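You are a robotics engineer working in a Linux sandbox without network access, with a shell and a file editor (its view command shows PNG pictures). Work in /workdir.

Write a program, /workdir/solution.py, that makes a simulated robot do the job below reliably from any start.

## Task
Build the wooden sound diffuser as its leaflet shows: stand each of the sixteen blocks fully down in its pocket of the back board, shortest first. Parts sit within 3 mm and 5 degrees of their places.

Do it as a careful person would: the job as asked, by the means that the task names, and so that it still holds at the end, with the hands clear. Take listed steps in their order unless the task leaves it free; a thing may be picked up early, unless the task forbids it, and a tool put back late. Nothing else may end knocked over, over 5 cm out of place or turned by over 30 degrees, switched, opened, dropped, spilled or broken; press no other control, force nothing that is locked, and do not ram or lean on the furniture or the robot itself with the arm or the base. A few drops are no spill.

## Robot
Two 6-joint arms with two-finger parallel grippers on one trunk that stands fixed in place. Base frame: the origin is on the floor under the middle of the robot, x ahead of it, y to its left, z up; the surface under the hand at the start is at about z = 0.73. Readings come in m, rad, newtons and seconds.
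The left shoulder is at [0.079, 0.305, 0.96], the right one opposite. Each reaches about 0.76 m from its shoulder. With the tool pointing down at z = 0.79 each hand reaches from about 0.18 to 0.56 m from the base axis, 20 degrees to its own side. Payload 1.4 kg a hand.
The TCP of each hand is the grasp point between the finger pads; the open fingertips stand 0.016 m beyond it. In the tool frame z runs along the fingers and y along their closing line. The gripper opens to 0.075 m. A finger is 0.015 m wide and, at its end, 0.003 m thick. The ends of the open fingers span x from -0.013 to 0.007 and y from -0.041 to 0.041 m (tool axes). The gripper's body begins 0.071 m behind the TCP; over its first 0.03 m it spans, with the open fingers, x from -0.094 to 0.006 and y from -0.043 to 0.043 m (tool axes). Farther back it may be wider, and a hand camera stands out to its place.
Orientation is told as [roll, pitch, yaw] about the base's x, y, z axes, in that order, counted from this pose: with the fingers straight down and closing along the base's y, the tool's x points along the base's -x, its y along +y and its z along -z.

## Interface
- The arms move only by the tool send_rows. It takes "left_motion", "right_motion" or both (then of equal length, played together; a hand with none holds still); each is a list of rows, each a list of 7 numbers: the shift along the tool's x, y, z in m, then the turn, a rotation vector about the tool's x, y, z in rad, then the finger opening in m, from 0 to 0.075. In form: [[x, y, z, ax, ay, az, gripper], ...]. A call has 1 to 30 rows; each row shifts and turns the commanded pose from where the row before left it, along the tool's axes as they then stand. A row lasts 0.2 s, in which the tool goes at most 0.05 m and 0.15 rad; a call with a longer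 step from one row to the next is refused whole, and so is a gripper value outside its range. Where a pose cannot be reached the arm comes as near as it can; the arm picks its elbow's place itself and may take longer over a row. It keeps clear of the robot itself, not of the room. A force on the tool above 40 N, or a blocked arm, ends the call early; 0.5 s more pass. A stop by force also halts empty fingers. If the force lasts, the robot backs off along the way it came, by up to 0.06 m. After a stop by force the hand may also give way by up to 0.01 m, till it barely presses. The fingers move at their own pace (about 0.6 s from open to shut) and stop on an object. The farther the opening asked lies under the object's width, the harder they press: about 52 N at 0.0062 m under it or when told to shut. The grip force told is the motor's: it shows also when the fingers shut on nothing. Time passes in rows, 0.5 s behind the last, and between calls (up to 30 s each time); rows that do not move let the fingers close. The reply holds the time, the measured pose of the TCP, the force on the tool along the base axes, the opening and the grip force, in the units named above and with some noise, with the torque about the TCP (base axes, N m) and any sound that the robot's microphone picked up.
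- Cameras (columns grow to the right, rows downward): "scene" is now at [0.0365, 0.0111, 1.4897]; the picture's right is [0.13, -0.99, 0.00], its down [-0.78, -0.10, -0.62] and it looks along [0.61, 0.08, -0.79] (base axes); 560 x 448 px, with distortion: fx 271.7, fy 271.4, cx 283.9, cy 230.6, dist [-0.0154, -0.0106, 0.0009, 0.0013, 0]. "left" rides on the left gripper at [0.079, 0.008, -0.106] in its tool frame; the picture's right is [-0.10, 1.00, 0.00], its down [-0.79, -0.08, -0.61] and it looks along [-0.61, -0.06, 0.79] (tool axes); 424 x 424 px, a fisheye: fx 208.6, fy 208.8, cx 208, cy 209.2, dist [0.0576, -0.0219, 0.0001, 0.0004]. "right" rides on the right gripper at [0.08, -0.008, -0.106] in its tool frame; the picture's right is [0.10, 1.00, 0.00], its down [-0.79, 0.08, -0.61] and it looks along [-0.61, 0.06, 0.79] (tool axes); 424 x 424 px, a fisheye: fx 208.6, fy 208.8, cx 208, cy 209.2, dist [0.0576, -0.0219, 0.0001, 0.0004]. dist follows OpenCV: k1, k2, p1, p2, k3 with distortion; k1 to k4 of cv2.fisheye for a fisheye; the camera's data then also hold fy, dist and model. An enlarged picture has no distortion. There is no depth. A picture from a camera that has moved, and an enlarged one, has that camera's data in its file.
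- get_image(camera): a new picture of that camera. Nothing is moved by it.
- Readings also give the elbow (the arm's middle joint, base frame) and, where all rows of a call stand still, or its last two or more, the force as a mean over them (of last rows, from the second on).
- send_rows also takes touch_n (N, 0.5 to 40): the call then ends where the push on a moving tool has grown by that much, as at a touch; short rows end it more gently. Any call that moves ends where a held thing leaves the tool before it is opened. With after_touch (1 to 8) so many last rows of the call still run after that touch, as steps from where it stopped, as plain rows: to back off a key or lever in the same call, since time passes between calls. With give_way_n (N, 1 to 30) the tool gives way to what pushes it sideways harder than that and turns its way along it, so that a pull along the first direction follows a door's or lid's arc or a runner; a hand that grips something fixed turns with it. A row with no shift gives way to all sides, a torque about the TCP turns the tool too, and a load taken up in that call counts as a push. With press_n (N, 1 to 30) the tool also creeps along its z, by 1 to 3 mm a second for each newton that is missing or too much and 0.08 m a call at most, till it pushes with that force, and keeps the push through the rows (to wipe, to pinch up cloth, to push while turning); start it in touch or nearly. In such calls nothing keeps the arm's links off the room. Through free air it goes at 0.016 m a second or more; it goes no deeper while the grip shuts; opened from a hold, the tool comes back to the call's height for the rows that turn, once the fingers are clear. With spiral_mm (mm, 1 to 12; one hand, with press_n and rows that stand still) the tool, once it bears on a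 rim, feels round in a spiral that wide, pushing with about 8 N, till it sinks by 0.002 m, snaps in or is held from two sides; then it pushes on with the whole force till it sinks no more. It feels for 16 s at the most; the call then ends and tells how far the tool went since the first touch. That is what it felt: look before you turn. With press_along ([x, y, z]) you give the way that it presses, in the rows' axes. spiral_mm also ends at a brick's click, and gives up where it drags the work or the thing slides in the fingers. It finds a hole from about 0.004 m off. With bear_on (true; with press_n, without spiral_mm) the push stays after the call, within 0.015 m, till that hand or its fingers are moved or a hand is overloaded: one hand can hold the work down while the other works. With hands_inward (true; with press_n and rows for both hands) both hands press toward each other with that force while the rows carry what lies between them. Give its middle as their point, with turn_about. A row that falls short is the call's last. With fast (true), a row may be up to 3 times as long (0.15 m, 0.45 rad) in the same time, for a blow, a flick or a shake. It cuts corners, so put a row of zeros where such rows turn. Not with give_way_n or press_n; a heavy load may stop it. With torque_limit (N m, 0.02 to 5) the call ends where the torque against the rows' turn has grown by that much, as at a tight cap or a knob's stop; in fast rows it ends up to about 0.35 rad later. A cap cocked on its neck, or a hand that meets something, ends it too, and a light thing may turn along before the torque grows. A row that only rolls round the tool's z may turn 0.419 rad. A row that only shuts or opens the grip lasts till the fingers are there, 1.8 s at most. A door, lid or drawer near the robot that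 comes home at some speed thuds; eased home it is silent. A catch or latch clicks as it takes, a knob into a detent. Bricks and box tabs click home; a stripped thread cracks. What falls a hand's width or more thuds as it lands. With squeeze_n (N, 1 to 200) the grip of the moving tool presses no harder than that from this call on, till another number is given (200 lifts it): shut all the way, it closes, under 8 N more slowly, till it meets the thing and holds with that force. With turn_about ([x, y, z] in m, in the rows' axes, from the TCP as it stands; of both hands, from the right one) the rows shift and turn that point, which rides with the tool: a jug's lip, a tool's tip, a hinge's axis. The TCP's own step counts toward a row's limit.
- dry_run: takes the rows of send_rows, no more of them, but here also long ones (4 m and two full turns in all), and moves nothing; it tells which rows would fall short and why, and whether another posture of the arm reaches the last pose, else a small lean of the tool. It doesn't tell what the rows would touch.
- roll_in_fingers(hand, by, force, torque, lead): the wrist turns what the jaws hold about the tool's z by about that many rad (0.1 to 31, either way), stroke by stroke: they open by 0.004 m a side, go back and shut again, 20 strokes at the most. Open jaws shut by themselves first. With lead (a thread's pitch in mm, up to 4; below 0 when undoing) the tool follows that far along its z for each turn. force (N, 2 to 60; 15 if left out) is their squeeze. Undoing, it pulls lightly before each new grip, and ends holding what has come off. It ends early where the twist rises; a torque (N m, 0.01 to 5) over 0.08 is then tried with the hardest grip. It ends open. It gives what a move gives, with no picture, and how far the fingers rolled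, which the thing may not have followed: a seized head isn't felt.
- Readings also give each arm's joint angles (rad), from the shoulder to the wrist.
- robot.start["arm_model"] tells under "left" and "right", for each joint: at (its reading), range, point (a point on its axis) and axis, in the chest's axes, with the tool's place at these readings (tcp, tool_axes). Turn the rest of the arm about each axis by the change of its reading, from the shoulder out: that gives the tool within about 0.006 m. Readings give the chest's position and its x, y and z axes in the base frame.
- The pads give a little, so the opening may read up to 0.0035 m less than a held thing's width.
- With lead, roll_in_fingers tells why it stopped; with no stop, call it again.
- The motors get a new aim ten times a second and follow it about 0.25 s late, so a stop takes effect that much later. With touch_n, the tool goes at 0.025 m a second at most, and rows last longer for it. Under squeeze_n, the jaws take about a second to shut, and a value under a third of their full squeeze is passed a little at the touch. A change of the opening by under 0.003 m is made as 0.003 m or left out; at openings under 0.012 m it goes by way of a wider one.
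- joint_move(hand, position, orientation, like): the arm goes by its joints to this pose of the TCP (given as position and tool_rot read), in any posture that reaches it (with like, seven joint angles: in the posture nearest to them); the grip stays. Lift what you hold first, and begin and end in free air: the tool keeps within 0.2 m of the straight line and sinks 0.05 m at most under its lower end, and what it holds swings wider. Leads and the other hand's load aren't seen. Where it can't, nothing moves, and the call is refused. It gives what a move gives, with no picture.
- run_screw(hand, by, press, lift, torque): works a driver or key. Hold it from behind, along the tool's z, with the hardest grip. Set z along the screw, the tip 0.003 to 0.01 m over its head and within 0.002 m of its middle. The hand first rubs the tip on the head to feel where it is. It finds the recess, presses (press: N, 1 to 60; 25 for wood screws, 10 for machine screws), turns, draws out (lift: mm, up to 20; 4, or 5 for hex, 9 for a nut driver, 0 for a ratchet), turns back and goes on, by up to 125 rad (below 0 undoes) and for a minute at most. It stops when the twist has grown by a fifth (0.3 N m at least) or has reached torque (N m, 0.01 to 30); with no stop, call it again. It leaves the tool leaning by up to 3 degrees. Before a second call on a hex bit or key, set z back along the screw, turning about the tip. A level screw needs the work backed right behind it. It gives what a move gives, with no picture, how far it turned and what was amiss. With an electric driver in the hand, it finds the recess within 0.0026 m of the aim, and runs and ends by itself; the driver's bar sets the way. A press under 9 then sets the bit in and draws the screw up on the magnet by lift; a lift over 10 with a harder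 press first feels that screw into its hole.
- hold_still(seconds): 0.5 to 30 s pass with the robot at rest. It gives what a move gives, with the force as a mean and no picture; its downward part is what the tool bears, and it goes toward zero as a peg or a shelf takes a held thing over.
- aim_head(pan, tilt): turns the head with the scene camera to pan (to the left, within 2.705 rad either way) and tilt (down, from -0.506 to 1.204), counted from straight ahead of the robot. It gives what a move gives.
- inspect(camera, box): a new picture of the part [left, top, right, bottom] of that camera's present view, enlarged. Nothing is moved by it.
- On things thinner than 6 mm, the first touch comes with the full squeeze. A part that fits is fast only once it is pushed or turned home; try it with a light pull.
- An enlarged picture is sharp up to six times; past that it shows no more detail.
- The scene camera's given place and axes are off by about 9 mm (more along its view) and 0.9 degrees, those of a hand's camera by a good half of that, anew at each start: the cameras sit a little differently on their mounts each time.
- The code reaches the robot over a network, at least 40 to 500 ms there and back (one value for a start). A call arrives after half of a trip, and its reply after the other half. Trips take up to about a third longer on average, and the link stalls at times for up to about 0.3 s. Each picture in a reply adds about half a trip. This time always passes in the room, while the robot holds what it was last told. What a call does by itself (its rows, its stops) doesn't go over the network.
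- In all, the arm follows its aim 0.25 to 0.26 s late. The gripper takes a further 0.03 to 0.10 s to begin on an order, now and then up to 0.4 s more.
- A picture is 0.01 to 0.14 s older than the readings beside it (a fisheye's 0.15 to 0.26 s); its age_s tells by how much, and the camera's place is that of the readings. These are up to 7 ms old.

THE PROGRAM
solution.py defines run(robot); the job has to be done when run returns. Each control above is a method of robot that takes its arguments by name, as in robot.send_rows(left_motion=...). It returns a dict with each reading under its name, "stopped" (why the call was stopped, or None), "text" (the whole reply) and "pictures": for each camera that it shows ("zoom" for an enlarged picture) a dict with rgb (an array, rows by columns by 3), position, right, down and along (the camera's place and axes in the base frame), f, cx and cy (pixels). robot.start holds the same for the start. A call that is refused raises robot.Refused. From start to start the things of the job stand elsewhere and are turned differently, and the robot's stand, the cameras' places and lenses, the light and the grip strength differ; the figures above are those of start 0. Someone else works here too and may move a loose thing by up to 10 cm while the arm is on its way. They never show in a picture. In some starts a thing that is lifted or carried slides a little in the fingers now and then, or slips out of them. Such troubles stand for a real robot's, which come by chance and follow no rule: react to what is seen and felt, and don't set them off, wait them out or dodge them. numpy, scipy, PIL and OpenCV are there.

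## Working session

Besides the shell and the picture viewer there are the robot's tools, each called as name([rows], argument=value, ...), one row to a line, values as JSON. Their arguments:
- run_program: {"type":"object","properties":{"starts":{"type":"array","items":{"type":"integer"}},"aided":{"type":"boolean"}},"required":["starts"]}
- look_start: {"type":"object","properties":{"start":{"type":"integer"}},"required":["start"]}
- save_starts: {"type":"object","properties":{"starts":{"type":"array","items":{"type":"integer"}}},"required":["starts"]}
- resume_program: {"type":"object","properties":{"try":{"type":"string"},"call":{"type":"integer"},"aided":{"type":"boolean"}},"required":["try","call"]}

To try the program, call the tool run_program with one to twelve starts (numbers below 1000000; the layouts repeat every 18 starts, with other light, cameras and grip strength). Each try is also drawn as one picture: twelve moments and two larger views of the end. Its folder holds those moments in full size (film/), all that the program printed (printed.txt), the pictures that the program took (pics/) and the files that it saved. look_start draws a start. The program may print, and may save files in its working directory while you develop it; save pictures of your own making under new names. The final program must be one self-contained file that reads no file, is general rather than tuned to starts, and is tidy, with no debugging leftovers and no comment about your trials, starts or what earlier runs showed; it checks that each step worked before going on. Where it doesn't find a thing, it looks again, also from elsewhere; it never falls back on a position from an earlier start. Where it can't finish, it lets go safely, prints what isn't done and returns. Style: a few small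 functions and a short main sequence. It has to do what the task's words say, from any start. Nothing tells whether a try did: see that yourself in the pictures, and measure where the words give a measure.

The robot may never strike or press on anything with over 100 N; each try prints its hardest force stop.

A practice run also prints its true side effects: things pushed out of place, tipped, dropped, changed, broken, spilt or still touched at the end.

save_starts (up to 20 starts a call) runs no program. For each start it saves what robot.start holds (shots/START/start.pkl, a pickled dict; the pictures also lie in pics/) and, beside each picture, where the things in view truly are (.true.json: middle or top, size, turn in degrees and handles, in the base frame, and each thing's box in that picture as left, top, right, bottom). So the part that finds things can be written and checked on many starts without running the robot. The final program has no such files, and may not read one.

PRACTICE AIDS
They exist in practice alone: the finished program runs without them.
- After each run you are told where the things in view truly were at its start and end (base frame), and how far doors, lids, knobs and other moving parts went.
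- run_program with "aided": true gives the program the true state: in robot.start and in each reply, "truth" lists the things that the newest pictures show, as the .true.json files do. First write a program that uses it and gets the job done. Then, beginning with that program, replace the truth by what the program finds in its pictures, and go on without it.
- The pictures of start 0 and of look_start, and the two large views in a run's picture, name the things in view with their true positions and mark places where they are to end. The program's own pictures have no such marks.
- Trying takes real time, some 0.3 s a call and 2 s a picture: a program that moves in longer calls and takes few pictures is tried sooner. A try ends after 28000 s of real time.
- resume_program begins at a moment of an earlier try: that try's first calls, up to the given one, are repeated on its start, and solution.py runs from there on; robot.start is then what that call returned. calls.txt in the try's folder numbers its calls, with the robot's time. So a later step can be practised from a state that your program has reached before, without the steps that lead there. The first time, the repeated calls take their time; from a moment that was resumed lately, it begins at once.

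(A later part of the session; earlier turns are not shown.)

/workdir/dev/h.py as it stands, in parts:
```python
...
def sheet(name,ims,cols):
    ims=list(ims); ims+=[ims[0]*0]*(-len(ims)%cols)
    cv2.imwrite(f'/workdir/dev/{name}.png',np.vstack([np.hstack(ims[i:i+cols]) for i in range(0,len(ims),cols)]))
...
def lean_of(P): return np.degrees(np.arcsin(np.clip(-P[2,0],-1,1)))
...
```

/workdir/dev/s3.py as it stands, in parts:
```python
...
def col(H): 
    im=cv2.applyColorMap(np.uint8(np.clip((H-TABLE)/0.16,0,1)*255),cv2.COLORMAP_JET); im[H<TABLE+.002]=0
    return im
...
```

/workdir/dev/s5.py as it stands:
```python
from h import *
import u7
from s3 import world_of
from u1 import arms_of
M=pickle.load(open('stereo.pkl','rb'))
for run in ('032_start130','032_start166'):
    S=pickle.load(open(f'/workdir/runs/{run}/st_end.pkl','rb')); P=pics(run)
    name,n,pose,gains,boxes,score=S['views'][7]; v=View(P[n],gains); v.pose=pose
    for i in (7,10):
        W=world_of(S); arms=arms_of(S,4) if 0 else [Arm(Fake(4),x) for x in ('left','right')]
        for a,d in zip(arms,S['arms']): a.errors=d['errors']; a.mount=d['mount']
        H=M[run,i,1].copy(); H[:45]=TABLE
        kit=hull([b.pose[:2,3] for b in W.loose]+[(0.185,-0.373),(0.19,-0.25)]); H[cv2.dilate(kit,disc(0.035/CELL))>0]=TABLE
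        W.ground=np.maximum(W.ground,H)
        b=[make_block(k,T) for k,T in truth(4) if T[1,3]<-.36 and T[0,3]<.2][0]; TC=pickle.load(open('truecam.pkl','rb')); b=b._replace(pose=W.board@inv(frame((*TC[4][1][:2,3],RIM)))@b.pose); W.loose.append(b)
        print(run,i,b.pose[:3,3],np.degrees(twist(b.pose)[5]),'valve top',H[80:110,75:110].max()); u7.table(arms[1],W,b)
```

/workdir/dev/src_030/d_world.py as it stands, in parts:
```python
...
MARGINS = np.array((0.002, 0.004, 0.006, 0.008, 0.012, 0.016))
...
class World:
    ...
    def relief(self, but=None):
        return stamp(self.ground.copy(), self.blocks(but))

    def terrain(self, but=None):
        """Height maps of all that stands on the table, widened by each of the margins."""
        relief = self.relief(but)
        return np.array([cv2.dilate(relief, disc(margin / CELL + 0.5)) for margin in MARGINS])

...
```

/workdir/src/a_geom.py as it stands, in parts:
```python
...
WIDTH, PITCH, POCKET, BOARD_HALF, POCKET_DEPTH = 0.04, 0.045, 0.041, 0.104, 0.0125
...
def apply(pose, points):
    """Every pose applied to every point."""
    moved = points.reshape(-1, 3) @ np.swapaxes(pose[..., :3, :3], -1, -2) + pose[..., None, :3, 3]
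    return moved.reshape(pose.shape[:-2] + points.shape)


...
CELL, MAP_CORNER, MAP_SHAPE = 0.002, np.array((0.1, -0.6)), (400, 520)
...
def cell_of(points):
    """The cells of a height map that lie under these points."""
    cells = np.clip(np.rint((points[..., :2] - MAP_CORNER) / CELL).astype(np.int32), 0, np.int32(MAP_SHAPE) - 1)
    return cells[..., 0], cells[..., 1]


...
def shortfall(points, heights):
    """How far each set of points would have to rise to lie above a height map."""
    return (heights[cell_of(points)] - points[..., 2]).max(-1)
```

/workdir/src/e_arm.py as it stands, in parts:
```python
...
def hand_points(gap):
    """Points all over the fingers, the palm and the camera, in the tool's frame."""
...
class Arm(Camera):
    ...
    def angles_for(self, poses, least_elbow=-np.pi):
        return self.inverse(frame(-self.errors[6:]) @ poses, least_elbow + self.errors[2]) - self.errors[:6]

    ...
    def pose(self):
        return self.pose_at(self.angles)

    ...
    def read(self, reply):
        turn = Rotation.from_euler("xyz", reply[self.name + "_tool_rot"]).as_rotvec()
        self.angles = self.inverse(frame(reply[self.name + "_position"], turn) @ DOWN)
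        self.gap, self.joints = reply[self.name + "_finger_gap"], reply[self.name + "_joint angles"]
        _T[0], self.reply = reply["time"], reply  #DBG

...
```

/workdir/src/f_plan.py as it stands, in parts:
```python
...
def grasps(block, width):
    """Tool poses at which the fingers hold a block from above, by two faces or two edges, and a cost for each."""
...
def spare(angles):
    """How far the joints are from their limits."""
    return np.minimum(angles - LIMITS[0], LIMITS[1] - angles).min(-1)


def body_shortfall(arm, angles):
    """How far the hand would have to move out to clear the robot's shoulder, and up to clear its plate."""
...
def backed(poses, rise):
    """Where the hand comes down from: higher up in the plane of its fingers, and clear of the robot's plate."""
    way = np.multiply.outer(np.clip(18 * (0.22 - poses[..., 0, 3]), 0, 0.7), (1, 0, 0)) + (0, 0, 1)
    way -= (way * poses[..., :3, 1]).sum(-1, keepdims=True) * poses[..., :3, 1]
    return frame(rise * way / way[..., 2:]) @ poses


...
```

```bash
cd /workdir/dev; cat >> s5.py <<'E'
        T=W.terrain(b); a=arms[1]; Hs,c=grasps(b,WIDTH); Pp=b.pose@Hs; ang=a.angles_for(np.array([backed(Pp,s*.07) for s in (0,.4,1)])); sl=spare(ang).min(0); o,u=np.max(body_shortfall(a,ang),1)
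        R0=W.relief(b)
        for j in np.nonzero((sl>.04)&(u<.01)&(o<.005))[0]:
            pts=apply(Pp[j],hand_points(WIDTH+.004)); k=(T[0][cell_of(pts)]-pts[:,2]).argmax()
            print('  lean %.0f x %.3f z %.3f'%(lean_of(Pp[j]),*Pp[j][[0,2],3]),'out %.0f up %.0f'%(o[j]*1e3,u[j]*1e3),[round(1e3*float(shortfall(apply(Pp[j],hand_points(WIDTH+2*m)),t))) for m,t in zip(MARGINS,T)],pts[k],hand_points(WIDTH+.004)[k])
        if i==10:
            im=col(R0)[:130,50:180]; im=cv2.resize(im,None,fx=6,fy=6,interpolation=cv2.INTER_NEAREST)
            j=[j for j in range(len(Pp)) if abs(lean_of(Pp[j])-4)<1 and sl[j]>.04 and abs(Pp[j][0,3]-b.pose[0,3])<.004][0]
            for p in apply(Pp[j],hand_points(WIDTH+.004)):
                q=((p[:2]-MAP_CORNER)/CELL-(0,50)+.5)*6; cc=col(np.full((1,1),p[2]))[0,0]; cv2.circle(im,(int(q[1]),int(q[0])),4,(255,255,255),-1); cv2.circle(im,(int(q[1]),int(q[0])),3,tuple(map(int,cc)),-1)
            ims.append(im[::-1,::-1])
sheet('z',ims,2)
E
sed -i 's/^from s3 import world_of/from s3 import world_of,col\nims=[]/' s5.py; python s5.py
```

```text
032_start130 7 [ 0.183 -0.359  0.755] -0.04041317582788823 valve top 0.82625777
  lean -50 x 0.181 z 0.782 out -82 up -740 [68, 69, 72, 79, 79, 79] [ 0.263 -0.307  0.752] [-0.076  0.052 -0.043]
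  lean -50 x 0.190 z 0.782 out -91 up -740 [68, 68, 71, 71, 72, 75] [ 0.297 -0.404  0.747] [-0.096 -0.045 -0.06 ]
  lean -50 x 0.199 z 0.782 out -99 up -740 [64, 65, 65, 68, 71, 75] [ 0.281 -0.411  0.752] [-0.076 -0.052 -0.043]
  lean -50 x 0.181 z 0.772 out -82 up -730 [78, 79, 82, 89, 89, 89] [ 0.263 -0.307  0.742] [-0.076  0.052 -0.043]
  lean -50 x 0.190 z 0.772 out -91 up -730 [78, 78, 81, 81, 82, 85] [ 0.297 -0.404  0.737] [-0.096 -0.045 -0.06 ]
  lean -50 x 0.199 z 0.772 out -99 up -730 [74, 75, 75, 78, 81, 85] [ 0.281 -0.411  0.742] [-0.076 -0.052 -0.043]
  lean -45 x 0.180 z 0.783 out -82 up -750 [61, 61, 61, 64, 69, 69] [ 0.265 -0.307  0.759] [-0.076  0.052 -0.043]
  lean -45 x 0.189 z 0.783 out -90 up -750 [56, 61, 64, 64, 64, 67] [ 0.273 -0.411  0.759] [-0.076 -0.052 -0.043]
  lean -45 x 0.198 z 0.783 out -99 up -750 [56, 56, 56, 61, 64, 67] [ 0.282 -0.411  0.759] [-0.076 -0.052 -0.043]
  lean -45 x 0.180 z 0.773 out -82 up -740 [71, 71, 71, 74, 79, 79] [ 0.265 -0.307  0.749] [-0.076  0.052 -0.043]
  lean -45 x 0.189 z 0.773 out -90 up -740 [66, 71, 74, 74, 74, 77] [ 0.273 -0.411  0.749] [-0.076 -0.052 -0.043]
  lean -45 x 0.198 z 0.773 out -99 up -740 [66, 66, 66, 71, 74, 77] [ 0.282 -0.411  0.749] [-0.076 -0.052 -0.043]
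  lean -40 x 0.180 z 0.783 out -81 up -760 [53, 53, 53, 56, 59, 59] [ 0.266 -0.307  0.767] [-0.076  0.052 -0.043]
  lean -40 x 0.189 z 0.783 out -90 up -760 [49, 53, 56, 56, 56, 59] [ 0.257 -0.315  0.771] [-0.06   0.044 -0.034]
  lean -40 x 0.198 z 0.783 out -98 up -760 [49, 49, 49, 52, 56, 59] [ 0.266 -0.315  0.771] [-0.06   0.044 -0.034]
  lean -40 x 0.180 z 0.773 out -81 up -750 [63, 63, 63, 66, 69, 69] [ 0.266 -0.307  0.757] [-0.076  0.052 -0.043]
  lean -40 x 0.189 z 0.773 out -90 up -750 [59, 63, 66, 66, 66, 69] [ 0.257 -0.315  0.761] [-0.06   0.044 -0.034]
  lean -40 x 0.198 z 0.773 out -98 up -750 [59, 59, 59, 62, 66, 69] [ 0.266 -0.315  0.761] [-0.06   0.044 -0.034]
  lean -35 x 0.179 z 0.784 out -73 up -70 [45, 45, 45, 48, 48, 51] [ 0.266 -0.307  0.775] [-0.076  0.052 -0.043]
  lean -35 x 0.188 z 0.784 out -82 up -74 [43, 45, 45, 48, 48, 51] [ 0.257 -0.315  0.777] [-0.06   0.044 -0.034]
  lean -35 x 0.197 z 0.784 out -88 up -761 [43, 43, 45, 46, 48, 51] [ 0.266 -0.315  0.777] [-0.06   0.044 -0.034]
  lean -35 x 0.179 z 0.774 out -79 up -60 [55, 55, 55, 58, 58, 61] [ 0.266 -0.307  0.765] [-0.076  0.052 -0.043]
  lean -35 x 0.188 z 0.774 out -84 up -64 [53, 55, 55, 58, 58, 61] [ 0.257 -0.315  0.767] [-0.06   0.044 -0.034]
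  lean -35 x 0.197 z 0.774 out -88 up -751 [53, 53, 55, 56, 58, 61] [ 0.266 -0.315  0.767] [-0.06   0.044 -0.034]
  lean -25 x 0.178 z 0.784 out -49 up -53 [33, 33, 33, 35, 35, 37] [ 0.228 -0.322  0.787] [-0.044  0.037 -0.024]
  lean -25 x 0.187 z 0.784 out -57 up -56 [35, 35, 37, 37, 39, 42] [ 0.229 -0.325  0.785] [-0.037  0.034 -0.019]
  lean -25 x 0.196 z 0.784 out -63 up -60 [37, 37, 39, 39, 42, 48] [ 0.23  -0.327  0.783] [-0.031  0.031 -0.014]
  lean -25 x 0.178 z 0.774 out -53 up -43 [43, 43, 43, 45, 45, 47] [ 0.228 -0.322  0.777] [-0.044  0.037 -0.024]
  lean -25 x 0.187 z 0.774 out -61 up -46 [45, 45, 47, 47, 49, 52] [ 0.229 -0.325  0.775] [-0.037  0.034 -0.019]
  lean -25 x 0.196 z 0.774 out -68 up -50 [47, 47, 49, 49, 52, 58] [ 0.23  -0.327  0.773] [-0.031  0.031 -0.014]
  lean -15 x 0.176 z 0.784 out -27 up -42 [25, 25, 25, 28, 28, 31] [ 0.226 -0.322  0.795] [-0.044  0.037 -0.024]
  lean -15 x 0.185 z 0.784 out -34 up -42 [25, 28, 28, 31, 35, 39] [ 0.235 -0.322  0.795] [-0.044  0.037 -0.024]
  lean -15 x 0.194 z 0.784 out -41 up -42 [31, 31, 35, 35, 39, 46] [ 0.228 -0.327  0.789] [-0.031  0.031 -0.014]
  lean -15 x 0.176 z 0.774 out -33 up -32 [35, 35, 35, 38, 38, 41] [ 0.226 -0.322  0.785] [-0.044  0.037 -0.024]
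  lean -15 x 0.185 z 0.774 out -40 up -32 [35, 38, 38, 41, 45, 49] [ 0.235 -0.322  0.785] [-0.044  0.037 -0.024]
  lean -15 x 0.194 z 0.774 out -48 up -32 [41, 41, 45, 45, 49, 56] [ 0.228 -0.327  0.779] [-0.031  0.031 -0.014]
  lean -8 x 0.176 z 0.783 out -19 up -35 [16, 19, 19, 19, 23, 28] [ 0.231 -0.319  0.804] [-0.052  0.039 -0.029]
  lean -8 x 0.185 z 0.783 out -24 up -35 [19, 23, 23, 28, 28, 36] [ 0.232 -0.322  0.801] [-0.044  0.037 -0.024]
  lean -8 x 0.194 z 0.783 out -30 up -35 [23, 28, 32, 32, 36, 45] [ 0.233 -0.325  0.797] [-0.037  0.034 -0.019]
  lean -8 x 0.176 z 0.773 out -21 up -25 [26, 29, 29, 29, 33, 38] [ 0.231 -0.319  0.794] [-0.052  0.039 -0.029]
  lean -8 x 0.185 z 0.773 out -27 up -25 [29, 33, 33, 38, 38, 46] [ 0.232 -0.322  0.791] [-0.044  0.037 -0.024]
  lean -8 x 0.194 z 0.773 out -30 up -25 [33, 38, 42, 42, 46, 55] [ 0.233 -0.325  0.787] [-0.037  0.034 -0.019]
  lean -2 x 0.175 z 0.782 out -9 up -28 [11, 11, 15, 15, 20, 20] [ 0.227 -0.319  0.809] [-0.052  0.039 -0.029]
  lean -2 x 0.184 z 0.782 out -14 up -28 [15, 15, 20, 20, 25, 30] [ 0.229 -0.322  0.805] [-0.044  0.037 -0.024]
  lean -2 x 0.193 z 0.782 out -17 up -28 [20, 20, 25, 30, 35, 44] [ 0.231 -0.325  0.8  ] [-0.037  0.034 -0.019]
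  lean -2 x 0.175 z 0.772 out -15 up -18 [21, 21, 25, 25, 30, 30] [ 0.227 -0.319  0.799] [-0.052  0.039 -0.029]
  lean -2 x 0.184 z 0.772 out -20 up -18 [25, 25, 30, 30, 35, 40] [ 0.229 -0.322  0.795] [-0.044  0.037 -0.024]
  lean -2 x 0.193 z 0.772 out -24 up -18 [30, 30, 35, 40, 45, 54] [ 0.231 -0.325  0.79 ] [-0.037  0.034 -0.019]
  lean 4 x 0.183 z 0.783 out -11 up -18 [10, 10, 10, 16, 21, 27] [ 0.226 -0.322  0.81 ] [-0.044  0.037 -0.024]
  lean 4 x 0.192 z 0.783 out -14 up -18 [16, 16, 21, 27, 32, 42] [ 0.228 -0.325  0.804] [-0.037  0.034 -0.019]
  lean 4 x 0.183 z 0.773 out -16 up -8 [20, 20, 20, 26, 31, 37] [ 0.226 -0.322  0.8  ] [-0.044  0.037 -0.024]
  lean 4 x 0.192 z 0.773 out -19 up -8 [26, 26, 31, 37, 42, 52] [ 0.228 -0.325  0.794] [-0.037  0.034 -0.019]
  lean 10 x 0.191 z 0.783 out -12 up -6 [6, 12, 12, 18, 29, 40] [ 0.231 -0.322  0.814] [-0.044  0.037 -0.024]
  lean 10 x 0.191 z 0.773 out -12 up 4 [16, 22, 22, 28, 39, 50] [ 0.231 -0.322  0.804] [-0.044  0.037 -0.024]
032_start130 10 [ 0.183 -0.359  0.755] -0.04041317582788823 valve top 0.82126313
  lean -50 x 0.181 z 0.782 out -82 up -740 [69, 69, 69, 69, 74, 74] [ 0.288 -0.381  0.747] [-0.096 -0.022 -0.06 ]
  lean -50 x 0.190 z 0.782 out -91 up -740 [66, 69, 69, 69, 69, 70] [ 0.284 -0.414  0.751] [-0.085 -0.055 -0.052]
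  lean -50 x 0.199 z 0.782 out -99 up -740 [70, 70, 70, 70, 70, 70] [ 0.281 -0.411  0.752] [-0.076 -0.052 -0.043]
  lean -50 x 0.181 z 0.772 out -82 up -730 [79, 79, 79, 79, 84, 84] [ 0.288 -0.381  0.737] [-0.096 -0.022 -0.06 ]
  lean -50 x 0.190 z 0.772 out -91 up -730 [76, 79, 79, 79, 79, 80] [ 0.284 -0.414  0.741] [-0.085 -0.055 -0.052]
  lean -50 x 0.199 z 0.772 out -99 up -730 [80, 80, 80, 80, 80, 80] [ 0.281 -0.411  0.742] [-0.076 -0.052 -0.043]
  lean -45 x 0.180 z 0.783 out -82 up -750 [61, 61, 61, 61, 64, 64] [ 0.265 -0.307  0.759] [-0.076  0.052 -0.043]
  lean -45 x 0.189 z 0.783 out -90 up -750 [57, 61, 61, 61, 62, 62] [ 0.286 -0.414  0.76 ] [-0.085 -0.055 -0.052]
  lean -45 x 0.198 z 0.783 out -99 up -750 [57, 62, 62, 62, 62, 62] [ 0.282 -0.411  0.759] [-0.076 -0.052 -0.043]
  lean -45 x 0.180 z 0.773 out -82 up -740 [71, 71, 71, 71, 74, 74] [ 0.265 -0.307  0.749] [-0.076  0.052 -0.043]
  lean -45 x 0.189 z 0.773 out -90 up -740 [67, 71, 71, 71, 72, 72] [ 0.286 -0.414  0.75 ] [-0.085 -0.055 -0.052]
  lean -45 x 0.198 z 0.773 out -99 up -740 [67, 72, 72, 72, 72, 72] [ 0.282 -0.411  0.749] [-0.076 -0.052 -0.043]
  lean -40 x 0.180 z 0.783 out -81 up -760 [53, 53, 53, 53, 53, 54] [ 0.266 -0.307  0.767] [-0.076  0.052 -0.043]
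  lean -40 x 0.189 z 0.783 out -90 up -760 [49, 53, 53, 53, 54, 54] [ 0.257 -0.315  0.771] [-0.06   0.044 -0.034]
  lean -40 x 0.198 z 0.783 out -98 up -760 [50, 50, 50, 50, 54, 54] [ 0.284 -0.411  0.767] [-0.076 -0.052 -0.043]
  lean -40 x 0.180 z 0.773 out -81 up -750 [63, 63, 63, 63, 63, 64] [ 0.266 -0.307  0.757] [-0.076  0.052 -0.043]
  lean -40 x 0.189 z 0.773 out -90 up -750 [59, 63, 63, 63, 64, 64] [ 0.257 -0.315  0.761] [-0.06   0.044 -0.034]
  lean -40 x 0.198 z 0.773 out -98 up -750 [60, 60, 60, 60, 64, 64] [ 0.284 -0.411  0.757] [-0.076 -0.052 -0.043]
  lean -35 x 0.179 z 0.784 out -73 up -70 [45, 45, 45, 45, 45, 45] [ 0.266 -0.307  0.775] [-0.076  0.052 -0.043]
  lean -35 x 0.188 z 0.784 out -82 up -74 [43, 46, 46, 46, 46, 46] [ 0.257 -0.315  0.777] [-0.06   0.044 -0.034]
  lean -35 x 0.197 z 0.784 out -88 up -761 [43, 43, 45, 45, 46, 48] [ 0.266 -0.315  0.777] [-0.06   0.044 -0.034]
  lean -35 x 0.179 z 0.774 out -79 up -60 [55, 55, 55, 55, 55, 55] [ 0.266 -0.307  0.765] [-0.076  0.052 -0.043]
  lean -35 x 0.188 z 0.774 out -84 up -64 [53, 56, 56, 56, 56, 56] [ 0.257 -0.315  0.767] [-0.06   0.044 -0.034]
  lean -35 x 0.197 z 0.774 out -88 up -751 [53, 53, 55, 55, 56, 58] [ 0.266 -0.315  0.767] [-0.06   0.044 -0.034]
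  lean -25 x 0.178 z 0.784 out -49 up -53 [33, 33, 33, 35, 35, 37] [ 0.228 -0.322  0.787] [-0.044  0.037 -0.024]
  lean -25 x 0.187 z 0.784 out -57 up -56 [35, 35, 37, 37, 39, 42] [ 0.229 -0.325  0.785] [-0.037  0.034 -0.019]
  lean -25 x 0.196 z 0.784 out -63 up -60 [37, 37, 39, 39, 42, 48] [ 0.23  -0.327  0.783] [-0.031  0.031 -0.014]
  lean -25 x 0.178 z 0.774 out -53 up -43 [43, 43, 43, 45, 45, 47] [ 0.228 -0.322  0.777] [-0.044  0.037 -0.024]
  lean -25 x 0.187 z 0.774 out -61 up -46 [45, 45, 47, 47, 49, 52] [ 0.229 -0.325  0.775] [-0.037  0.034 -0.019]
  lean -25 x 0.196 z 0.774 out -68 up -50 [47, 47, 49, 49, 52, 58] [ 0.23  -0.327  0.773] [-0.031  0.031 -0.014]
  lean -15 x 0.176 z 0.784 out -27 up -42 [25, 25, 25, 28, 28, 31] [ 0.226 -0.322  0.795] [-0.044  0.037 -0.024]
  lean -15 x 0.185 z 0.784 out -34 up -42 [25, 28, 28, 31, 35, 39] [ 0.235 -0.322  0.795] [-0.044  0.037 -0.024]
  lean -15 x 0.194 z 0.784 out -41 up -42 [31, 31, 35, 35, 39, 46] [ 0.228 -0.327  0.789] [-0.031  0.031 -0.014]
  lean -15 x 0.176 z 0.774 out -33 up -32 [35, 35, 35, 38, 38, 41] [ 0.226 -0.322  0.785] [-0.044  0.037 -0.024]
  lean -15 x 0.185 z 0.774 out -40 up -32 [35, 38, 38, 41, 45, 49] [ 0.235 -0.322  0.785] [-0.044  0.037 -0.024]
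  lean -15 x 0.194 z 0.774 out -48 up -32 [41, 41, 45, 45, 49, 56] [ 0.228 -0.327  0.779] [-0.031  0.031 -0.014]
  lean -8 x 0.176 z 0.783 out -19 up -35 [16, 19, 19, 19, 23, 28] [ 0.231 -0.319  0.804] [-0.052  0.039 -0.029]
  lean -8 x 0.185 z 0.783 out -24 up -35 [19, 23, 23, 28, 28, 36] [ 0.232 -0.322  0.801] [-0.044  0.037 -0.024]
  lean -8 x 0.194 z 0.783 out -30 up -35 [23, 28, 32, 32, 36, 45] [ 0.233 -0.325  0.797] [-0.037  0.034 -0.019]
  lean -8 x 0.176 z 0.773 out -21 up -25 [26, 29, 29, 29, 33, 38] [ 0.231 -0.319  0.794] [-0.052  0.039 -0.029]
  lean -8 x 0.185 z 0.773 out -27 up -25 [29, 33, 33, 38, 38, 46] [ 0.232 -0.322  0.791] [-0.044  0.037 -0.024]
  lean -8 x 0.194 z 0.773 out -30 up -25 [33, 38, 42, 42, 46, 55] [ 0.233 -0.325  0.787] [-0.037  0.034 -0.019]
  lean -2 x 0.175 z 0.782 out -9 up -28 [11, 11, 15, 15, 20, 20] [ 0.227 -0.319  0.809] [-0.052  0.039 -0.029]
  lean -2 x 0.184 z 0.782 out -14 up -28 [15, 15, 20, 20, 25, 30] [ 0.229 -0.322  0.805] [-0.044  0.037 -0.024]
  lean -2 x 0.193 z 0.782 out -17 up -28 [20, 20, 25, 30, 35, 44] [ 0.231 -0.325  0.8  ] [-0.037  0.034 -0.019]
  lean -2 x 0.175 z 0.772 out -15 up -18 [21, 21, 25, 25, 30, 30] [ 0.227 -0.319  0.799] [-0.052  0.039 -0.029]
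  lean -2 x 0.184 z 0.772 out -20 up -18 [25, 25, 30, 30, 35, 40] [ 0.229 -0.322  0.795] [-0.044  0.037 -0.024]
  lean -2 x 0.193 z 0.772 out -24 up -18 [30, 30, 35, 40, 45, 54] [ 0.231 -0.325  0.79 ] [-0.037  0.034 -0.019]
  lean 4 x 0.183 z 0.783 out -11 up -18 [10, 10, 10, 16, 21, 27] [ 0.226 -0.322  0.81 ] [-0.044  0.037 -0.024]
  lean 4 x 0.192 z 0.783 out -14 up -18 [16, 16, 21, 27, 32, 42] [ 0.228 -0.325  0.804] [-0.037  0.034 -0.019]
  lean 4 x 0.183 z 0.773 out -16 up -8 [20, 20, 20, 26, 31, 37] [ 0.226 -0.322  0.8  ] [-0.044  0.037 -0.024]
  lean 4 x 0.192 z 0.773 out -19 up -8 [26, 26, 31, 37, 42, 52] [ 0.228 -0.325  0.794] [-0.037  0.034 -0.019]
  lean 10 x 0.191 z 0.783 out -12 up -6 [6, 12, 12, 18, 29, 40] [ 0.231 -0.322  0.814] [-0.044  0.037 -0.024]
  lean 10 x 0.191 z 0.773 out -12 up 4 [16, 22, 22, 28, 39, 50] [ 0.231 -0.322  0.804] [-0.044  0.037 -0.024]
032_start166 7 [ 0.184 -0.367  0.755] 0.019945967229538997 valve top 0.8262352
  lean -50 x 0.181 z 0.782 out -84 up -742 [75, 75, 75, 79, 79, 79] [ 0.275 -0.422  0.751] [-0.085 -0.055 -0.052]
  lean -50 x 0.190 z 0.782 out -92 up -742 [75, 75, 75, 75, 75, 75] [ 0.272 -0.419  0.752] [-0.076 -0.052 -0.043]
  lean -50 x 0.199 z 0.782 out -101 up -742 [75, 75, 75, 75, 75, 75] [ 0.281 -0.419  0.752] [-0.076 -0.052 -0.043]
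  lean -50 x 0.181 z 0.772 out -84 up -732 [85, 85, 85, 89, 89, 89] [ 0.275 -0.422  0.741] [-0.085 -0.055 -0.052]
  lean -50 x 0.190 z 0.772 out -92 up -732 [85, 85, 85, 85, 85, 85] [ 0.272 -0.419  0.742] [-0.076 -0.052 -0.043]
  lean -50 x 0.199 z 0.772 out -101 up -732 [85, 85, 85, 85, 85, 85] [ 0.281 -0.419  0.742] [-0.076 -0.052 -0.043]
  lean -45 x 0.180 z 0.783 out -83 up -752 [66, 66, 66, 67, 69, 69] [ 0.277 -0.422  0.76 ] [-0.085 -0.055 -0.052]
  lean -45 x 0.189 z 0.783 out -91 up -752 [67, 67, 67, 67, 67, 67] [ 0.274 -0.419  0.759] [-0.076 -0.052 -0.043]
  lean -45 x 0.198 z 0.783 out -100 up -752 [67, 67, 67, 67, 67, 67] [ 0.283 -0.419  0.759] [-0.076 -0.052 -0.043]
  lean -45 x 0.180 z 0.773 out -83 up -742 [76, 76, 76, 77, 79, 79] [ 0.277 -0.422  0.75 ] [-0.085 -0.055 -0.052]
  lean -45 x 0.189 z 0.773 out -92 up -742 [77, 77, 77, 77, 77, 77] [ 0.274 -0.419  0.749] [-0.076 -0.052 -0.043]
  lean -45 x 0.198 z 0.773 out -100 up -742 [77, 77, 77, 77, 77, 77] [ 0.283 -0.419  0.749] [-0.076 -0.052 -0.043]
  lean -40 x 0.180 z 0.783 out -82 up -761 [57, 57, 57, 59, 59, 59] [ 0.278 -0.422  0.769] [-0.085 -0.055 -0.052]
  lean -40 x 0.189 z 0.783 out -91 up -761 [59, 59, 59, 59, 59, 59] [ 0.275 -0.419  0.767] [-0.076 -0.052 -0.043]
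  lean -40 x 0.198 z 0.783 out -99 up -762 [49, 59, 59, 59, 59, 59] [ 0.266 -0.323  0.771] [-0.06   0.044 -0.034]
  lean -40 x 0.180 z 0.773 out -82 up -751 [67, 67, 67, 69, 69, 69] [ 0.278 -0.422  0.759] [-0.085 -0.055 -0.052]
  lean -40 x 0.189 z 0.773 out -91 up -751 [69, 69, 69, 69, 69, 69] [ 0.275 -0.419  0.757] [-0.076 -0.052 -0.043]
  lean -40 x 0.198 z 0.773 out -99 up -751 [59, 69, 69, 69, 69, 69] [ 0.266 -0.323  0.761] [-0.06   0.044 -0.034]
  lean -35 x 0.179 z 0.784 out -73 up -71 [49, 49, 49, 51, 51, 51] [ 0.279 -0.422  0.778] [-0.085 -0.055 -0.052]
  lean -35 x 0.188 z 0.784 out -82 up -74 [51, 51, 51, 51, 51, 51] [ 0.276 -0.419  0.775] [-0.076 -0.052 -0.043]
  lean -35 x 0.197 z 0.784 out -89 up -762 [43, 51, 51, 51, 51, 51] [ 0.266 -0.323  0.777] [-0.06   0.044 -0.034]
  lean -35 x 0.179 z 0.774 out -79 up -61 [59, 59, 59, 61, 61, 61] [ 0.279 -0.422  0.768] [-0.085 -0.055 -0.052]
  lean -35 x 0.188 z 0.774 out -84 up -64 [61, 61, 61, 61, 61, 61] [ 0.276 -0.419  0.765] [-0.076 -0.052 -0.043]
  lean -35 x 0.197 z 0.774 out -89 up -752 [53, 61, 61, 61, 61, 61] [ 0.266 -0.323  0.767] [-0.06   0.044 -0.034]
  lean -25 x 0.178 z 0.784 out -49 up -53 [33, 33, 35, 36, 36, 37] [ 0.229 -0.33   0.787] [-0.044  0.037 -0.024]
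  lean -25 x 0.187 z 0.784 out -57 up -57 [36, 36, 37, 37, 39, 42] [ 0.275 -0.419  0.791] [-0.076 -0.052 -0.043]
  lean -25 x 0.196 z 0.784 out -63 up -60 [37, 37, 39, 39, 42, 48] [ 0.231 -0.335  0.783] [-0.031  0.031 -0.014]
  lean -25 x 0.178 z 0.774 out -53 up -43 [43, 43, 45, 46, 46, 47] [ 0.229 -0.33   0.777] [-0.044  0.037 -0.024]
  lean -25 x 0.187 z 0.774 out -61 up -47 [46, 46, 47, 47, 49, 52] [ 0.275 -0.419  0.781] [-0.076 -0.052 -0.043]
  lean -25 x 0.196 z 0.774 out -67 up -50 [47, 47, 49, 49, 52, 58] [ 0.231 -0.335  0.773] [-0.031  0.031 -0.014]
  lean -15 x 0.177 z 0.784 out -26 up -43 [25, 25, 25, 28, 28, 31] [ 0.226 -0.33   0.795] [-0.044  0.037 -0.024]
  lean -15 x 0.186 z 0.784 out -33 up -43 [28, 28, 28, 31, 35, 39] [ 0.227 -0.333  0.792] [-0.037  0.034 -0.019]
  lean -15 x 0.195 z 0.784 out -41 up -43 [31, 31, 35, 35, 39, 46] [ 0.229 -0.335  0.789] [-0.031  0.031 -0.014]
  lean -15 x 0.177 z 0.774 out -33 up -33 [35, 35, 35, 38, 38, 41] [ 0.226 -0.33   0.785] [-0.044  0.037 -0.024]
  lean -15 x 0.186 z 0.774 out -40 up -33 [38, 38, 38, 41, 45, 49] [ 0.227 -0.333  0.782] [-0.037  0.034 -0.019]
  lean -15 x 0.195 z 0.774 out -48 up -33 [41, 41, 45, 45, 49, 56] [ 0.229 -0.335  0.779] [-0.031  0.031 -0.014]
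  lean -8 x 0.176 z 0.783 out -18 up -36 [16, 19, 19, 19, 23, 28] [ 0.231 -0.327  0.804] [-0.052  0.039 -0.029]
  lean -8 x 0.185 z 0.783 out -24 up -36 [19, 23, 23, 23, 32, 36] [ 0.232 -0.33   0.801] [-0.044  0.037 -0.024]
  lean -8 x 0.194 z 0.783 out -30 up -36 [23, 28, 32, 32, 36, 45] [ 0.233 -0.333  0.797] [-0.037  0.034 -0.019]
  lean -8 x 0.176 z 0.773 out -21 up -26 [26, 29, 29, 29, 33, 38] [ 0.231 -0.327  0.794] [-0.052  0.039 -0.029]
  lean -8 x 0.185 z 0.773 out -27 up -26 [29, 33, 33, 33, 42, 46] [ 0.232 -0.33   0.791] [-0.044  0.037 -0.024]
  lean -8 x 0.194 z 0.773 out -30 up -26 [33, 38, 42, 42, 46, 55] [ 0.233 -0.333  0.787] [-0.037  0.034 -0.019]
  lean -2 x 0.175 z 0.782 out -9 up -28 [11, 11, 15, 15, 20, 20] [ 0.228 -0.327  0.809] [-0.052  0.039 -0.029]
  lean -2 x 0.184 z 0.782 out -14 up -28 [15, 15, 20, 20, 25, 35] [ 0.229 -0.33   0.805] [-0.044  0.037 -0.024]
  lean -2 x 0.193 z 0.782 out -17 up -28 [20, 20, 25, 30, 35, 44] [ 0.231 -0.333  0.8  ] [-0.037  0.034 -0.019]
  lean -2 x 0.175 z 0.772 out -14 up -18 [21, 21, 25, 25, 30, 30] [ 0.228 -0.327  0.799] [-0.052  0.039 -0.029]
  lean -2 x 0.184 z 0.772 out -19 up -18 [25, 25, 30, 30, 35, 45] [ 0.229 -0.33   0.795] [-0.044  0.037 -0.024]
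  lean -2 x 0.193 z 0.772 out -23 up -18 [30, 30, 35, 40, 45, 54] [ 0.231 -0.333  0.79 ] [-0.037  0.034 -0.019]
  lean 4 x 0.183 z 0.783 out -10 up -19 [10, 10, 16, 16, 21, 27] [ 0.226 -0.33   0.81 ] [-0.044  0.037 -0.024]
  lean 4 x 0.192 z 0.783 out -13 up -19 [16, 16, 21, 21, 32, 42] [ 0.228 -0.333  0.804] [-0.037  0.034 -0.019]
  lean 4 x 0.183 z 0.773 out -15 up -9 [20, 20, 26, 26, 31, 37] [ 0.226 -0.33   0.8  ] [-0.044  0.037 -0.024]
  lean 4 x 0.192 z 0.773 out -19 up -9 [26, 26, 31, 31, 42, 52] [ 0.228 -0.333  0.794] [-0.037  0.034 -0.019]
  lean 10 x 0.191 z 0.783 out -11 up -7 [6, 12, 12, 18, 29, 40] [ 0.231 -0.33   0.814] [-0.044  0.037 -0.024]
  lean 10 x 0.191 z 0.773 out -11 up 3 [16, 22, 22, 28, 39, 50] [ 0.231 -0.33   0.804] [-0.044  0.037 -0.024]
032_start166 10 [ 0.184 -0.367  0.755] 0.019945967229538997 valve top 0.82580596
  lean -50 x 0.181 z 0.782 out -84 up -742 [74, 75, 75, 75, 78, 78] [ 0.289 -0.412  0.747] [-0.096 -0.045 -0.06 ]
  lean -50 x 0.190 z 0.782 out -92 up -742 [70, 70, 74, 74, 74, 75] [ 0.272 -0.419  0.752] [-0.076 -0.052 -0.043]
  lean -50 x 0.199 z 0.782 out -101 up -742 [74, 74, 74, 74, 74, 74] [ 0.281 -0.419  0.752] [-0.076 -0.052 -0.043]
  lean -50 x 0.181 z 0.772 out -84 up -732 [84, 85, 85, 85, 88, 88] [ 0.289 -0.412  0.737] [-0.096 -0.045 -0.06 ]
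  lean -50 x 0.190 z 0.772 out -92 up -732 [80, 80, 84, 84, 84, 85] [ 0.272 -0.419  0.742] [-0.076 -0.052 -0.043]
  lean -50 x 0.199 z 0.772 out -101 up -732 [84, 84, 84, 84, 84, 84] [ 0.281 -0.419  0.742] [-0.076 -0.052 -0.043]
  lean -45 x 0.180 z 0.783 out -83 up -752 [66, 66, 66, 66, 68, 68] [ 0.277 -0.422  0.76 ] [-0.085 -0.055 -0.052]
  lean -45 x 0.189 z 0.783 out -91 up -752 [66, 66, 66, 66, 66, 66] [ 0.274 -0.419  0.759] [-0.076 -0.052 -0.043]
  lean -45 x 0.198 z 0.783 out -100 up -752 [66, 66, 66, 66, 66, 66] [ 0.283 -0.419  0.759] [-0.076 -0.052 -0.043]
  lean -45 x 0.180 z 0.773 out -83 up -742 [76, 76, 76, 76, 78, 78] [ 0.277 -0.422  0.75 ] [-0.085 -0.055 -0.052]
  lean -45 x 0.189 z 0.773 out -92 up -742 [76, 76, 76, 76, 76, 76] [ 0.274 -0.419  0.749] [-0.076 -0.052 -0.043]
  lean -45 x 0.198 z 0.773 out -100 up -742 [76, 76, 76, 76, 76, 76] [ 0.283 -0.419  0.749] [-0.076 -0.052 -0.043]
  lean -40 x 0.180 z 0.783 out -82 up -761 [57, 57, 57, 57, 57, 58] [ 0.278 -0.422  0.769] [-0.085 -0.055 -0.052]
  lean -40 x 0.189 z 0.783 out -91 up -761 [59, 59, 59, 59, 59, 59] [ 0.275 -0.419  0.767] [-0.076 -0.052 -0.043]
  lean -40 x 0.198 z 0.783 out -99 up -762 [54, 54, 59, 59, 59, 59] [ 0.284 -0.419  0.767] [-0.076 -0.052 -0.043]
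  lean -40 x 0.180 z 0.773 out -82 up -751 [67, 67, 67, 67, 67, 68] [ 0.278 -0.422  0.759] [-0.085 -0.055 -0.052]
  lean -40 x 0.189 z 0.773 out -91 up -751 [69, 69, 69, 69, 69, 69] [ 0.275 -0.419  0.757] [-0.076 -0.052 -0.043]
  lean -40 x 0.198 z 0.773 out -99 up -751 [64, 64, 69, 69, 69, 69] [ 0.284 -0.419  0.757] [-0.076 -0.052 -0.043]
  lean -35 x 0.179 z 0.784 out -73 up -71 [48, 48, 48, 48, 48, 48] [ 0.279 -0.422  0.778] [-0.085 -0.055 -0.052]
  lean -35 x 0.188 z 0.784 out -82 up -74 [51, 51, 51, 51, 51, 51] [ 0.276 -0.419  0.775] [-0.076 -0.052 -0.043]
  lean -35 x 0.197 z 0.784 out -89 up -762 [46, 46, 51, 51, 51, 51] [ 0.285 -0.419  0.775] [-0.076 -0.052 -0.043]
  lean -35 x 0.179 z 0.774 out -79 up -61 [58, 58, 58, 58, 58, 58] [ 0.279 -0.422  0.768] [-0.085 -0.055 -0.052]
  lean -35 x 0.188 z 0.774 out -84 up -64 [61, 61, 61, 61, 61, 61] [ 0.276 -0.419  0.765] [-0.076 -0.052 -0.043]
  lean -35 x 0.197 z 0.774 out -89 up -752 [56, 56, 61, 61, 61, 61] [ 0.285 -0.419  0.765] [-0.076 -0.052 -0.043]
  lean -25 x 0.178 z 0.784 out -49 up -53 [33, 33, 35, 35, 35, 37] [ 0.229 -0.33   0.787] [-0.044  0.037 -0.024]
  lean -25 x 0.187 z 0.784 out -57 up -57 [35, 35, 37, 37, 39, 42] [ 0.275 -0.419  0.791] [-0.076 -0.052 -0.043]
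  lean -25 x 0.196 z 0.784 out -63 up -60 [37, 37, 39, 39, 42, 48] [ 0.231 -0.335  0.783] [-0.031  0.031 -0.014]
  lean -25 x 0.178 z 0.774 out -53 up -43 [43, 43, 45, 45, 45, 47] [ 0.229 -0.33   0.777] [-0.044  0.037 -0.024]
  lean -25 x 0.187 z 0.774 out -61 up -47 [45, 45, 47, 47, 49, 52] [ 0.275 -0.419  0.781] [-0.076 -0.052 -0.043]
  lean -25 x 0.196 z 0.774 out -67 up -50 [47, 47, 49, 49, 52, 58] [ 0.231 -0.335  0.773] [-0.031  0.031 -0.014]
  lean -15 x 0.177 z 0.784 out -26 up -43 [25, 25, 25, 28, 28, 31] [ 0.226 -0.33   0.795] [-0.044  0.037 -0.024]
  lean -15 x 0.186 z 0.784 out -33 up -43 [28, 28, 28, 31, 35, 39] [ 0.227 -0.333  0.792] [-0.037  0.034 -0.019]
  lean -15 x 0.195 z 0.784 out -41 up -43 [31, 31, 35, 35, 39, 46] [ 0.229 -0.335  0.789] [-0.031  0.031 -0.014]
  lean -15 x 0.177 z 0.774 out -33 up -33 [35, 35, 35, 38, 38, 41] [ 0.226 -0.33   0.785] [-0.044  0.037 -0.024]
  lean -15 x 0.186 z 0.774 out -40 up -33 [38, 38, 38, 41, 45, 49] [ 0.227 -0.333  0.782] [-0.037  0.034 -0.019]
  lean -15 x 0.195 z 0.774 out -48 up -33 [41, 41, 45, 45, 49, 56] [ 0.229 -0.335  0.779] [-0.031  0.031 -0.014]
  lean -8 x 0.176 z 0.783 out -18 up -36 [16, 19, 19, 19, 23, 28] [ 0.231 -0.327  0.804] [-0.052  0.039 -0.029]
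  lean -8 x 0.185 z 0.783 out -24 up -36 [19, 23, 23, 23, 32, 36] [ 0.232 -0.33   0.801] [-0.044  0.037 -0.024]
  lean -8 x 0.194 z 0.783 out -30 up -36 [23, 28, 32, 32, 36, 45] [ 0.233 -0.333  0.797] [-0.037  0.034 -0.019]
  lean -8 x 0.176 z 0.773 out -21 up -26 [26, 29, 29, 29, 33, 38] [ 0.231 -0.327  0.794] [-0.052  0.039 -0.029]
  lean -8 x 0.185 z 0.773 out -27 up -26 [29, 33, 33, 33, 42, 46] [ 0.232 -0.33   0.791] [-0.044  0.037 -0.024]
  lean -8 x 0.194 z 0.773 out -30 up -26 [33, 38, 42, 42, 46, 55] [ 0.233 -0.333  0.787] [-0.037  0.034 -0.019]
  lean -2 x 0.175 z 0.782 out -9 up -28 [11, 11, 15, 15, 20, 20] [ 0.228 -0.327  0.809] [-0.052  0.039 -0.029]
  lean -2 x 0.184 z 0.782 out -14 up -28 [15, 15, 20, 20, 25, 35] [ 0.229 -0.33   0.805] [-0.044  0.037 -0.024]
  lean -2 x 0.193 z 0.782 out -17 up -28 [20, 20, 25, 30, 35, 44] [ 0.231 -0.333  0.8  ] [-0.037  0.034 -0.019]
  lean -2 x 0.175 z 0.772 out -14 up -18 [21, 21, 25, 25, 30, 30] [ 0.228 -0.327  0.799] [-0.052  0.039 -0.029]
  lean -2 x 0.184 z 0.772 out -19 up -18 [25, 25, 30, 30, 35, 45] [ 0.229 -0.33   0.795] [-0.044  0.037 -0.024]
  lean -2 x 0.193 z 0.772 out -23 up -18 [30, 30, 35, 40, 45, 54] [ 0.231 -0.333  0.79 ] [-0.037  0.034 -0.019]
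  lean 4 x 0.183 z 0.783 out -10 up -19 [10, 10, 16, 16, 21, 27] [ 0.226 -0.33   0.81 ] [-0.044  0.037 -0.024]
  lean 4 x 0.192 z 0.783 out -13 up -19 [16, 16, 21, 21, 32, 42] [ 0.228 -0.333  0.804] [-0.037  0.034 -0.019]
  lean 4 x 0.183 z 0.773 out -15 up -9 [20, 20, 26, 26, 31, 37] [ 0.226 -0.33   0.8  ] [-0.044  0.037 -0.024]
  lean 4 x 0.192 z 0.773 out -19 up -9 [26, 26, 31, 31, 42, 52] [ 0.228 -0.333  0.794] [-0.037  0.034 -0.019]
  lean 10 x 0.191 z 0.783 out -11 up -7 [6, 12, 12, 18, 29, 40] [ 0.231 -0.33   0.814] [-0.044  0.037 -0.024]
  lean 10 x 0.191 z 0.773 out -11 up 3 [16, 22, 22, 28, 39, 50] [ 0.231 -0.33   0.804] [-0.044  0.037 -0.024]
```

View /workdir/dev/z.png

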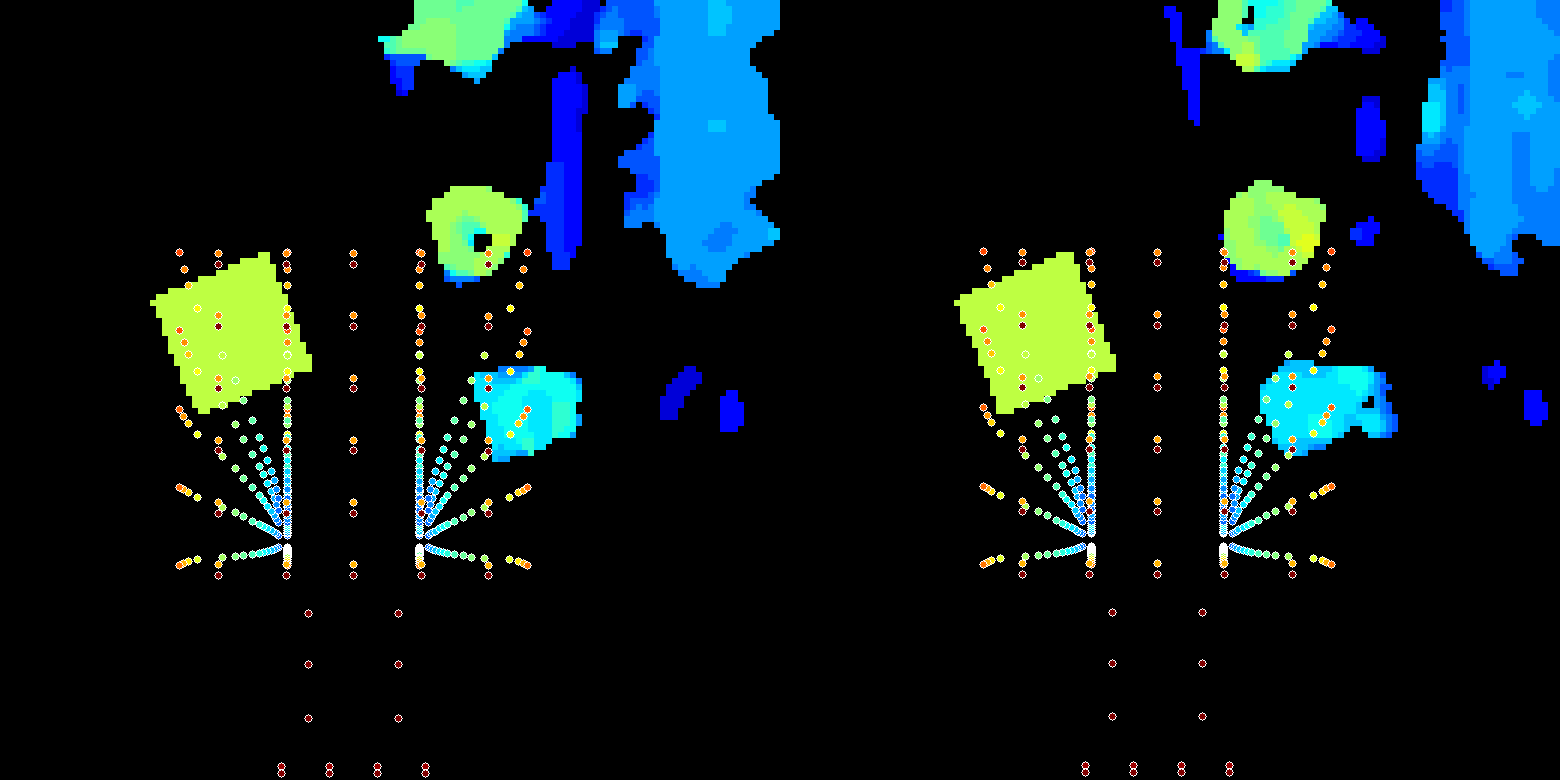

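```bash
cd /workdir/dev; python - <<'E'
s=open('s5.py').read()
s=s[:s.index("        T=W.terrain(b); a=arms[1]")]
s=s.replace("; W.loose.append(b)","; W.loose=[x for x in W.loose if norm(x.pose[:2,3]-b.pose[:2,3])>.1]+[b]")
open('s5.py','w').write(s)
E
python s5.py | head -50
```

```text
032_start130 7 [ 0.183 -0.359  0.755] -0.04041317582788823 valve top 0.82625777
   0.04 lean -8 yaw -0 x 0.176 z 0.783 slack 0.47 room 0.006 out -19 up -35 blind cost 9.0
   0.04 lean -8 yaw -0 x 0.185 z 0.783 slack 0.50 room 0.004 out -24 up -35 blind cost 10.7
   0.04 lean -2 yaw -0 x 0.175 z 0.782 slack 0.38 room 0.012 out -9 up -28 blind cost 7.5
   0.04 lean -2 yaw -0 x 0.184 z 0.782 slack 0.41 room 0.006 out -14 up -28 blind cost 8.3
   0.04 lean -2 yaw -0 x 0.193 z 0.782 slack 0.44 room 0.004 out -17 up -28 blind cost 11.0
   0.04 lean -2 yaw -0 x 0.175 z 0.772 slack 0.37 room 0.004 out -15 up -18 blind cost 10.9
   0.04 lean -2 yaw -0 x 0.184 z 0.772 slack 0.40 room 0.004 out -20 up -18 blind cost 10.4
   0.04 lean -2 yaw -0 x 0.193 z 0.772 slack 0.43 room 0.002 out -24 up -18 blind cost 22.9
   0.04 lean 4 yaw -0 x 0.183 z 0.783 slack 0.32 room 0.008 out -11 up -18 blind cost 7.4
   0.04 lean 4 yaw -0 x 0.192 z 0.783 slack 0.35 room 0.008 out -14 up -18 blind cost 7.9
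   0.04 lean 4 yaw -0 x 0.183 z 0.773 slack 0.31 room 0.006 out -16 up -8 blind cost 8.1
   0.04 lean 4 yaw -0 x 0.192 z 0.773 slack 0.34 room 0.004 out -19 up -8 blind cost 10.8
   0.04 lean 10 yaw -0 x 0.191 z 0.783 slack 0.27 room 0.008 out -12 up -6 blind cost 7.9
   0.04 lean 10 yaw -0 x 0.191 z 0.773 slack 0.25 room 0.008 out -12 up 4 blind cost inf
032_start130 10 [ 0.183 -0.359  0.755] -0.04041317582788823 valve top 0.82126313
   0.04 lean -8 yaw -0 x 0.176 z 0.783 slack 0.47 room 0.008 out -19 up -35 blind cost 8.2
   0.04 lean -8 yaw -0 x 0.185 z 0.783 slack 0.50 room 0.006 out -24 up -35 blind cost 8.5
   0.04 lean -8 yaw -0 x 0.185 z 0.773 slack 0.49 room 0.002 out -27 up -25 blind cost 22.6
   0.04 lean -2 yaw -0 x 0.175 z 0.782 slack 0.38 room 0.012 out -9 up -28 blind cost 7.5
   0.04 lean -2 yaw -0 x 0.184 z 0.782 slack 0.41 room 0.008 out -14 up -28 blind cost 7.5
   0.04 lean -2 yaw -0 x 0.193 z 0.782 slack 0.44 room 0.008 out -17 up -28 blind cost 8.0
   0.04 lean -2 yaw -0 x 0.175 z 0.772 slack 0.37 room 0.004 out -15 up -18 blind cost 10.9
   0.04 lean -2 yaw -0 x 0.184 z 0.772 slack 0.40 room 0.006 out -20 up -18 blind cost 8.2
   0.04 lean -2 yaw -0 x 0.193 z 0.772 slack 0.43 room 0.004 out -24 up -18 blind cost 10.9
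   0.04 lean 4 yaw -0 x 0.183 z 0.783 slack 0.32 room 0.008 out -11 up -18 blind cost 7.4
   0.04 lean 4 yaw -0 x 0.192 z 0.783 slack 0.35 room 0.008 out -14 up -18 blind cost 7.9
   0.04 lean 4 yaw -0 x 0.183 z 0.773 slack 0.31 room 0.006 out -16 up -8 blind cost 8.1
   0.04 lean 4 yaw -0 x 0.192 z 0.773 slack 0.34 room 0.006 out -19 up -8 blind cost 8.6
   0.04 lean 10 yaw -0 x 0.191 z 0.783 slack 0.27 room 0.008 out -12 up -6 blind cost 7.9
   0.04 lean 10 yaw -0 x 0.191 z 0.773 slack 0.25 room 0.008 out -12 up 4 blind cost inf
032_start166 7 [ 0.184 -0.367  0.755] 0.019945967229538997 valve top 0.8262352
   0.04 lean -8 yaw 0 x 0.176 z 0.783 slack 0.47 room 0.004 out -18 up -36 blind cost 11.2
   0.04 lean -2 yaw 0 x 0.175 z 0.782 slack 0.38 room 0.008 out -9 up -28 blind cost 8.0
   0.04 lean -2 yaw 0 x 0.184 z 0.782 slack 0.42 room 0.004 out -14 up -28 blind cost 10.5
   0.04 lean -2 yaw 0 x 0.193 z 0.782 slack 0.45 room 0.002 out -17 up -28 blind cost 23.0
   0.04 lean -2 yaw 0 x 0.175 z 0.772 slack 0.37 room 0.004 out -14 up -18 blind cost 10.9
   0.04 lean 4 yaw 0 x 0.183 z 0.783 slack 0.33 room 0.008 out -10 up -19 blind cost 7.4
   0.04 lean 4 yaw 0 x 0.192 z 0.783 slack 0.36 room 0.006 out -13 up -19 blind cost 8.7
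   0.04 lean 4 yaw 0 x 0.183 z 0.773 slack 0.31 room 0.004 out -15 up -9 blind cost 10.3
   0.04 lean 4 yaw 0 x 0.192 z 0.773 slack 0.35 room 0.002 out -19 up -9 blind cost 22.8
   0.04 lean 10 yaw 0 x 0.191 z 0.783 slack 0.27 room 0.008 out -11 up -7 blind cost 7.9
   0.04 lean 10 yaw 0 x 0.191 z 0.773 slack 0.25 room 0.004 out -11 up 3 blind cost inf
032_start166 10 [ 0.184 -0.367  0.755] 0.019945967229538997 valve top 0.82580596
   0.04 lean -8 yaw 0 x 0.176 z 0.783 slack 0.47 room 0.008 out -18 up -36 blind cost 8.2
   0.04 lean -8 yaw 0 x 0.185 z 0.783 slack 0.51 room 0.002 out -24 up -36 blind cost 22.7
   0.04 lean -2 yaw 0 x 0.175 z 0.782 slack 0.38 room 0.008 out -9 up -28 blind cost 8.0
   0.04 lean -2 yaw 0 x 0.184 z 0.782 slack 0.42 room 0.006 out -14 up -28 blind cost 8.3
   0.04 lean -2 yaw 0 x 0.193 z 0.782 slack 0.45 room 0.004 out -17 up -28 blind cost 11.0
   0.04 lean -2 yaw 0 x 0.175 z 0.772 slack 0.37 room 0.006 out -14 up -18 blind cost 8.7
```

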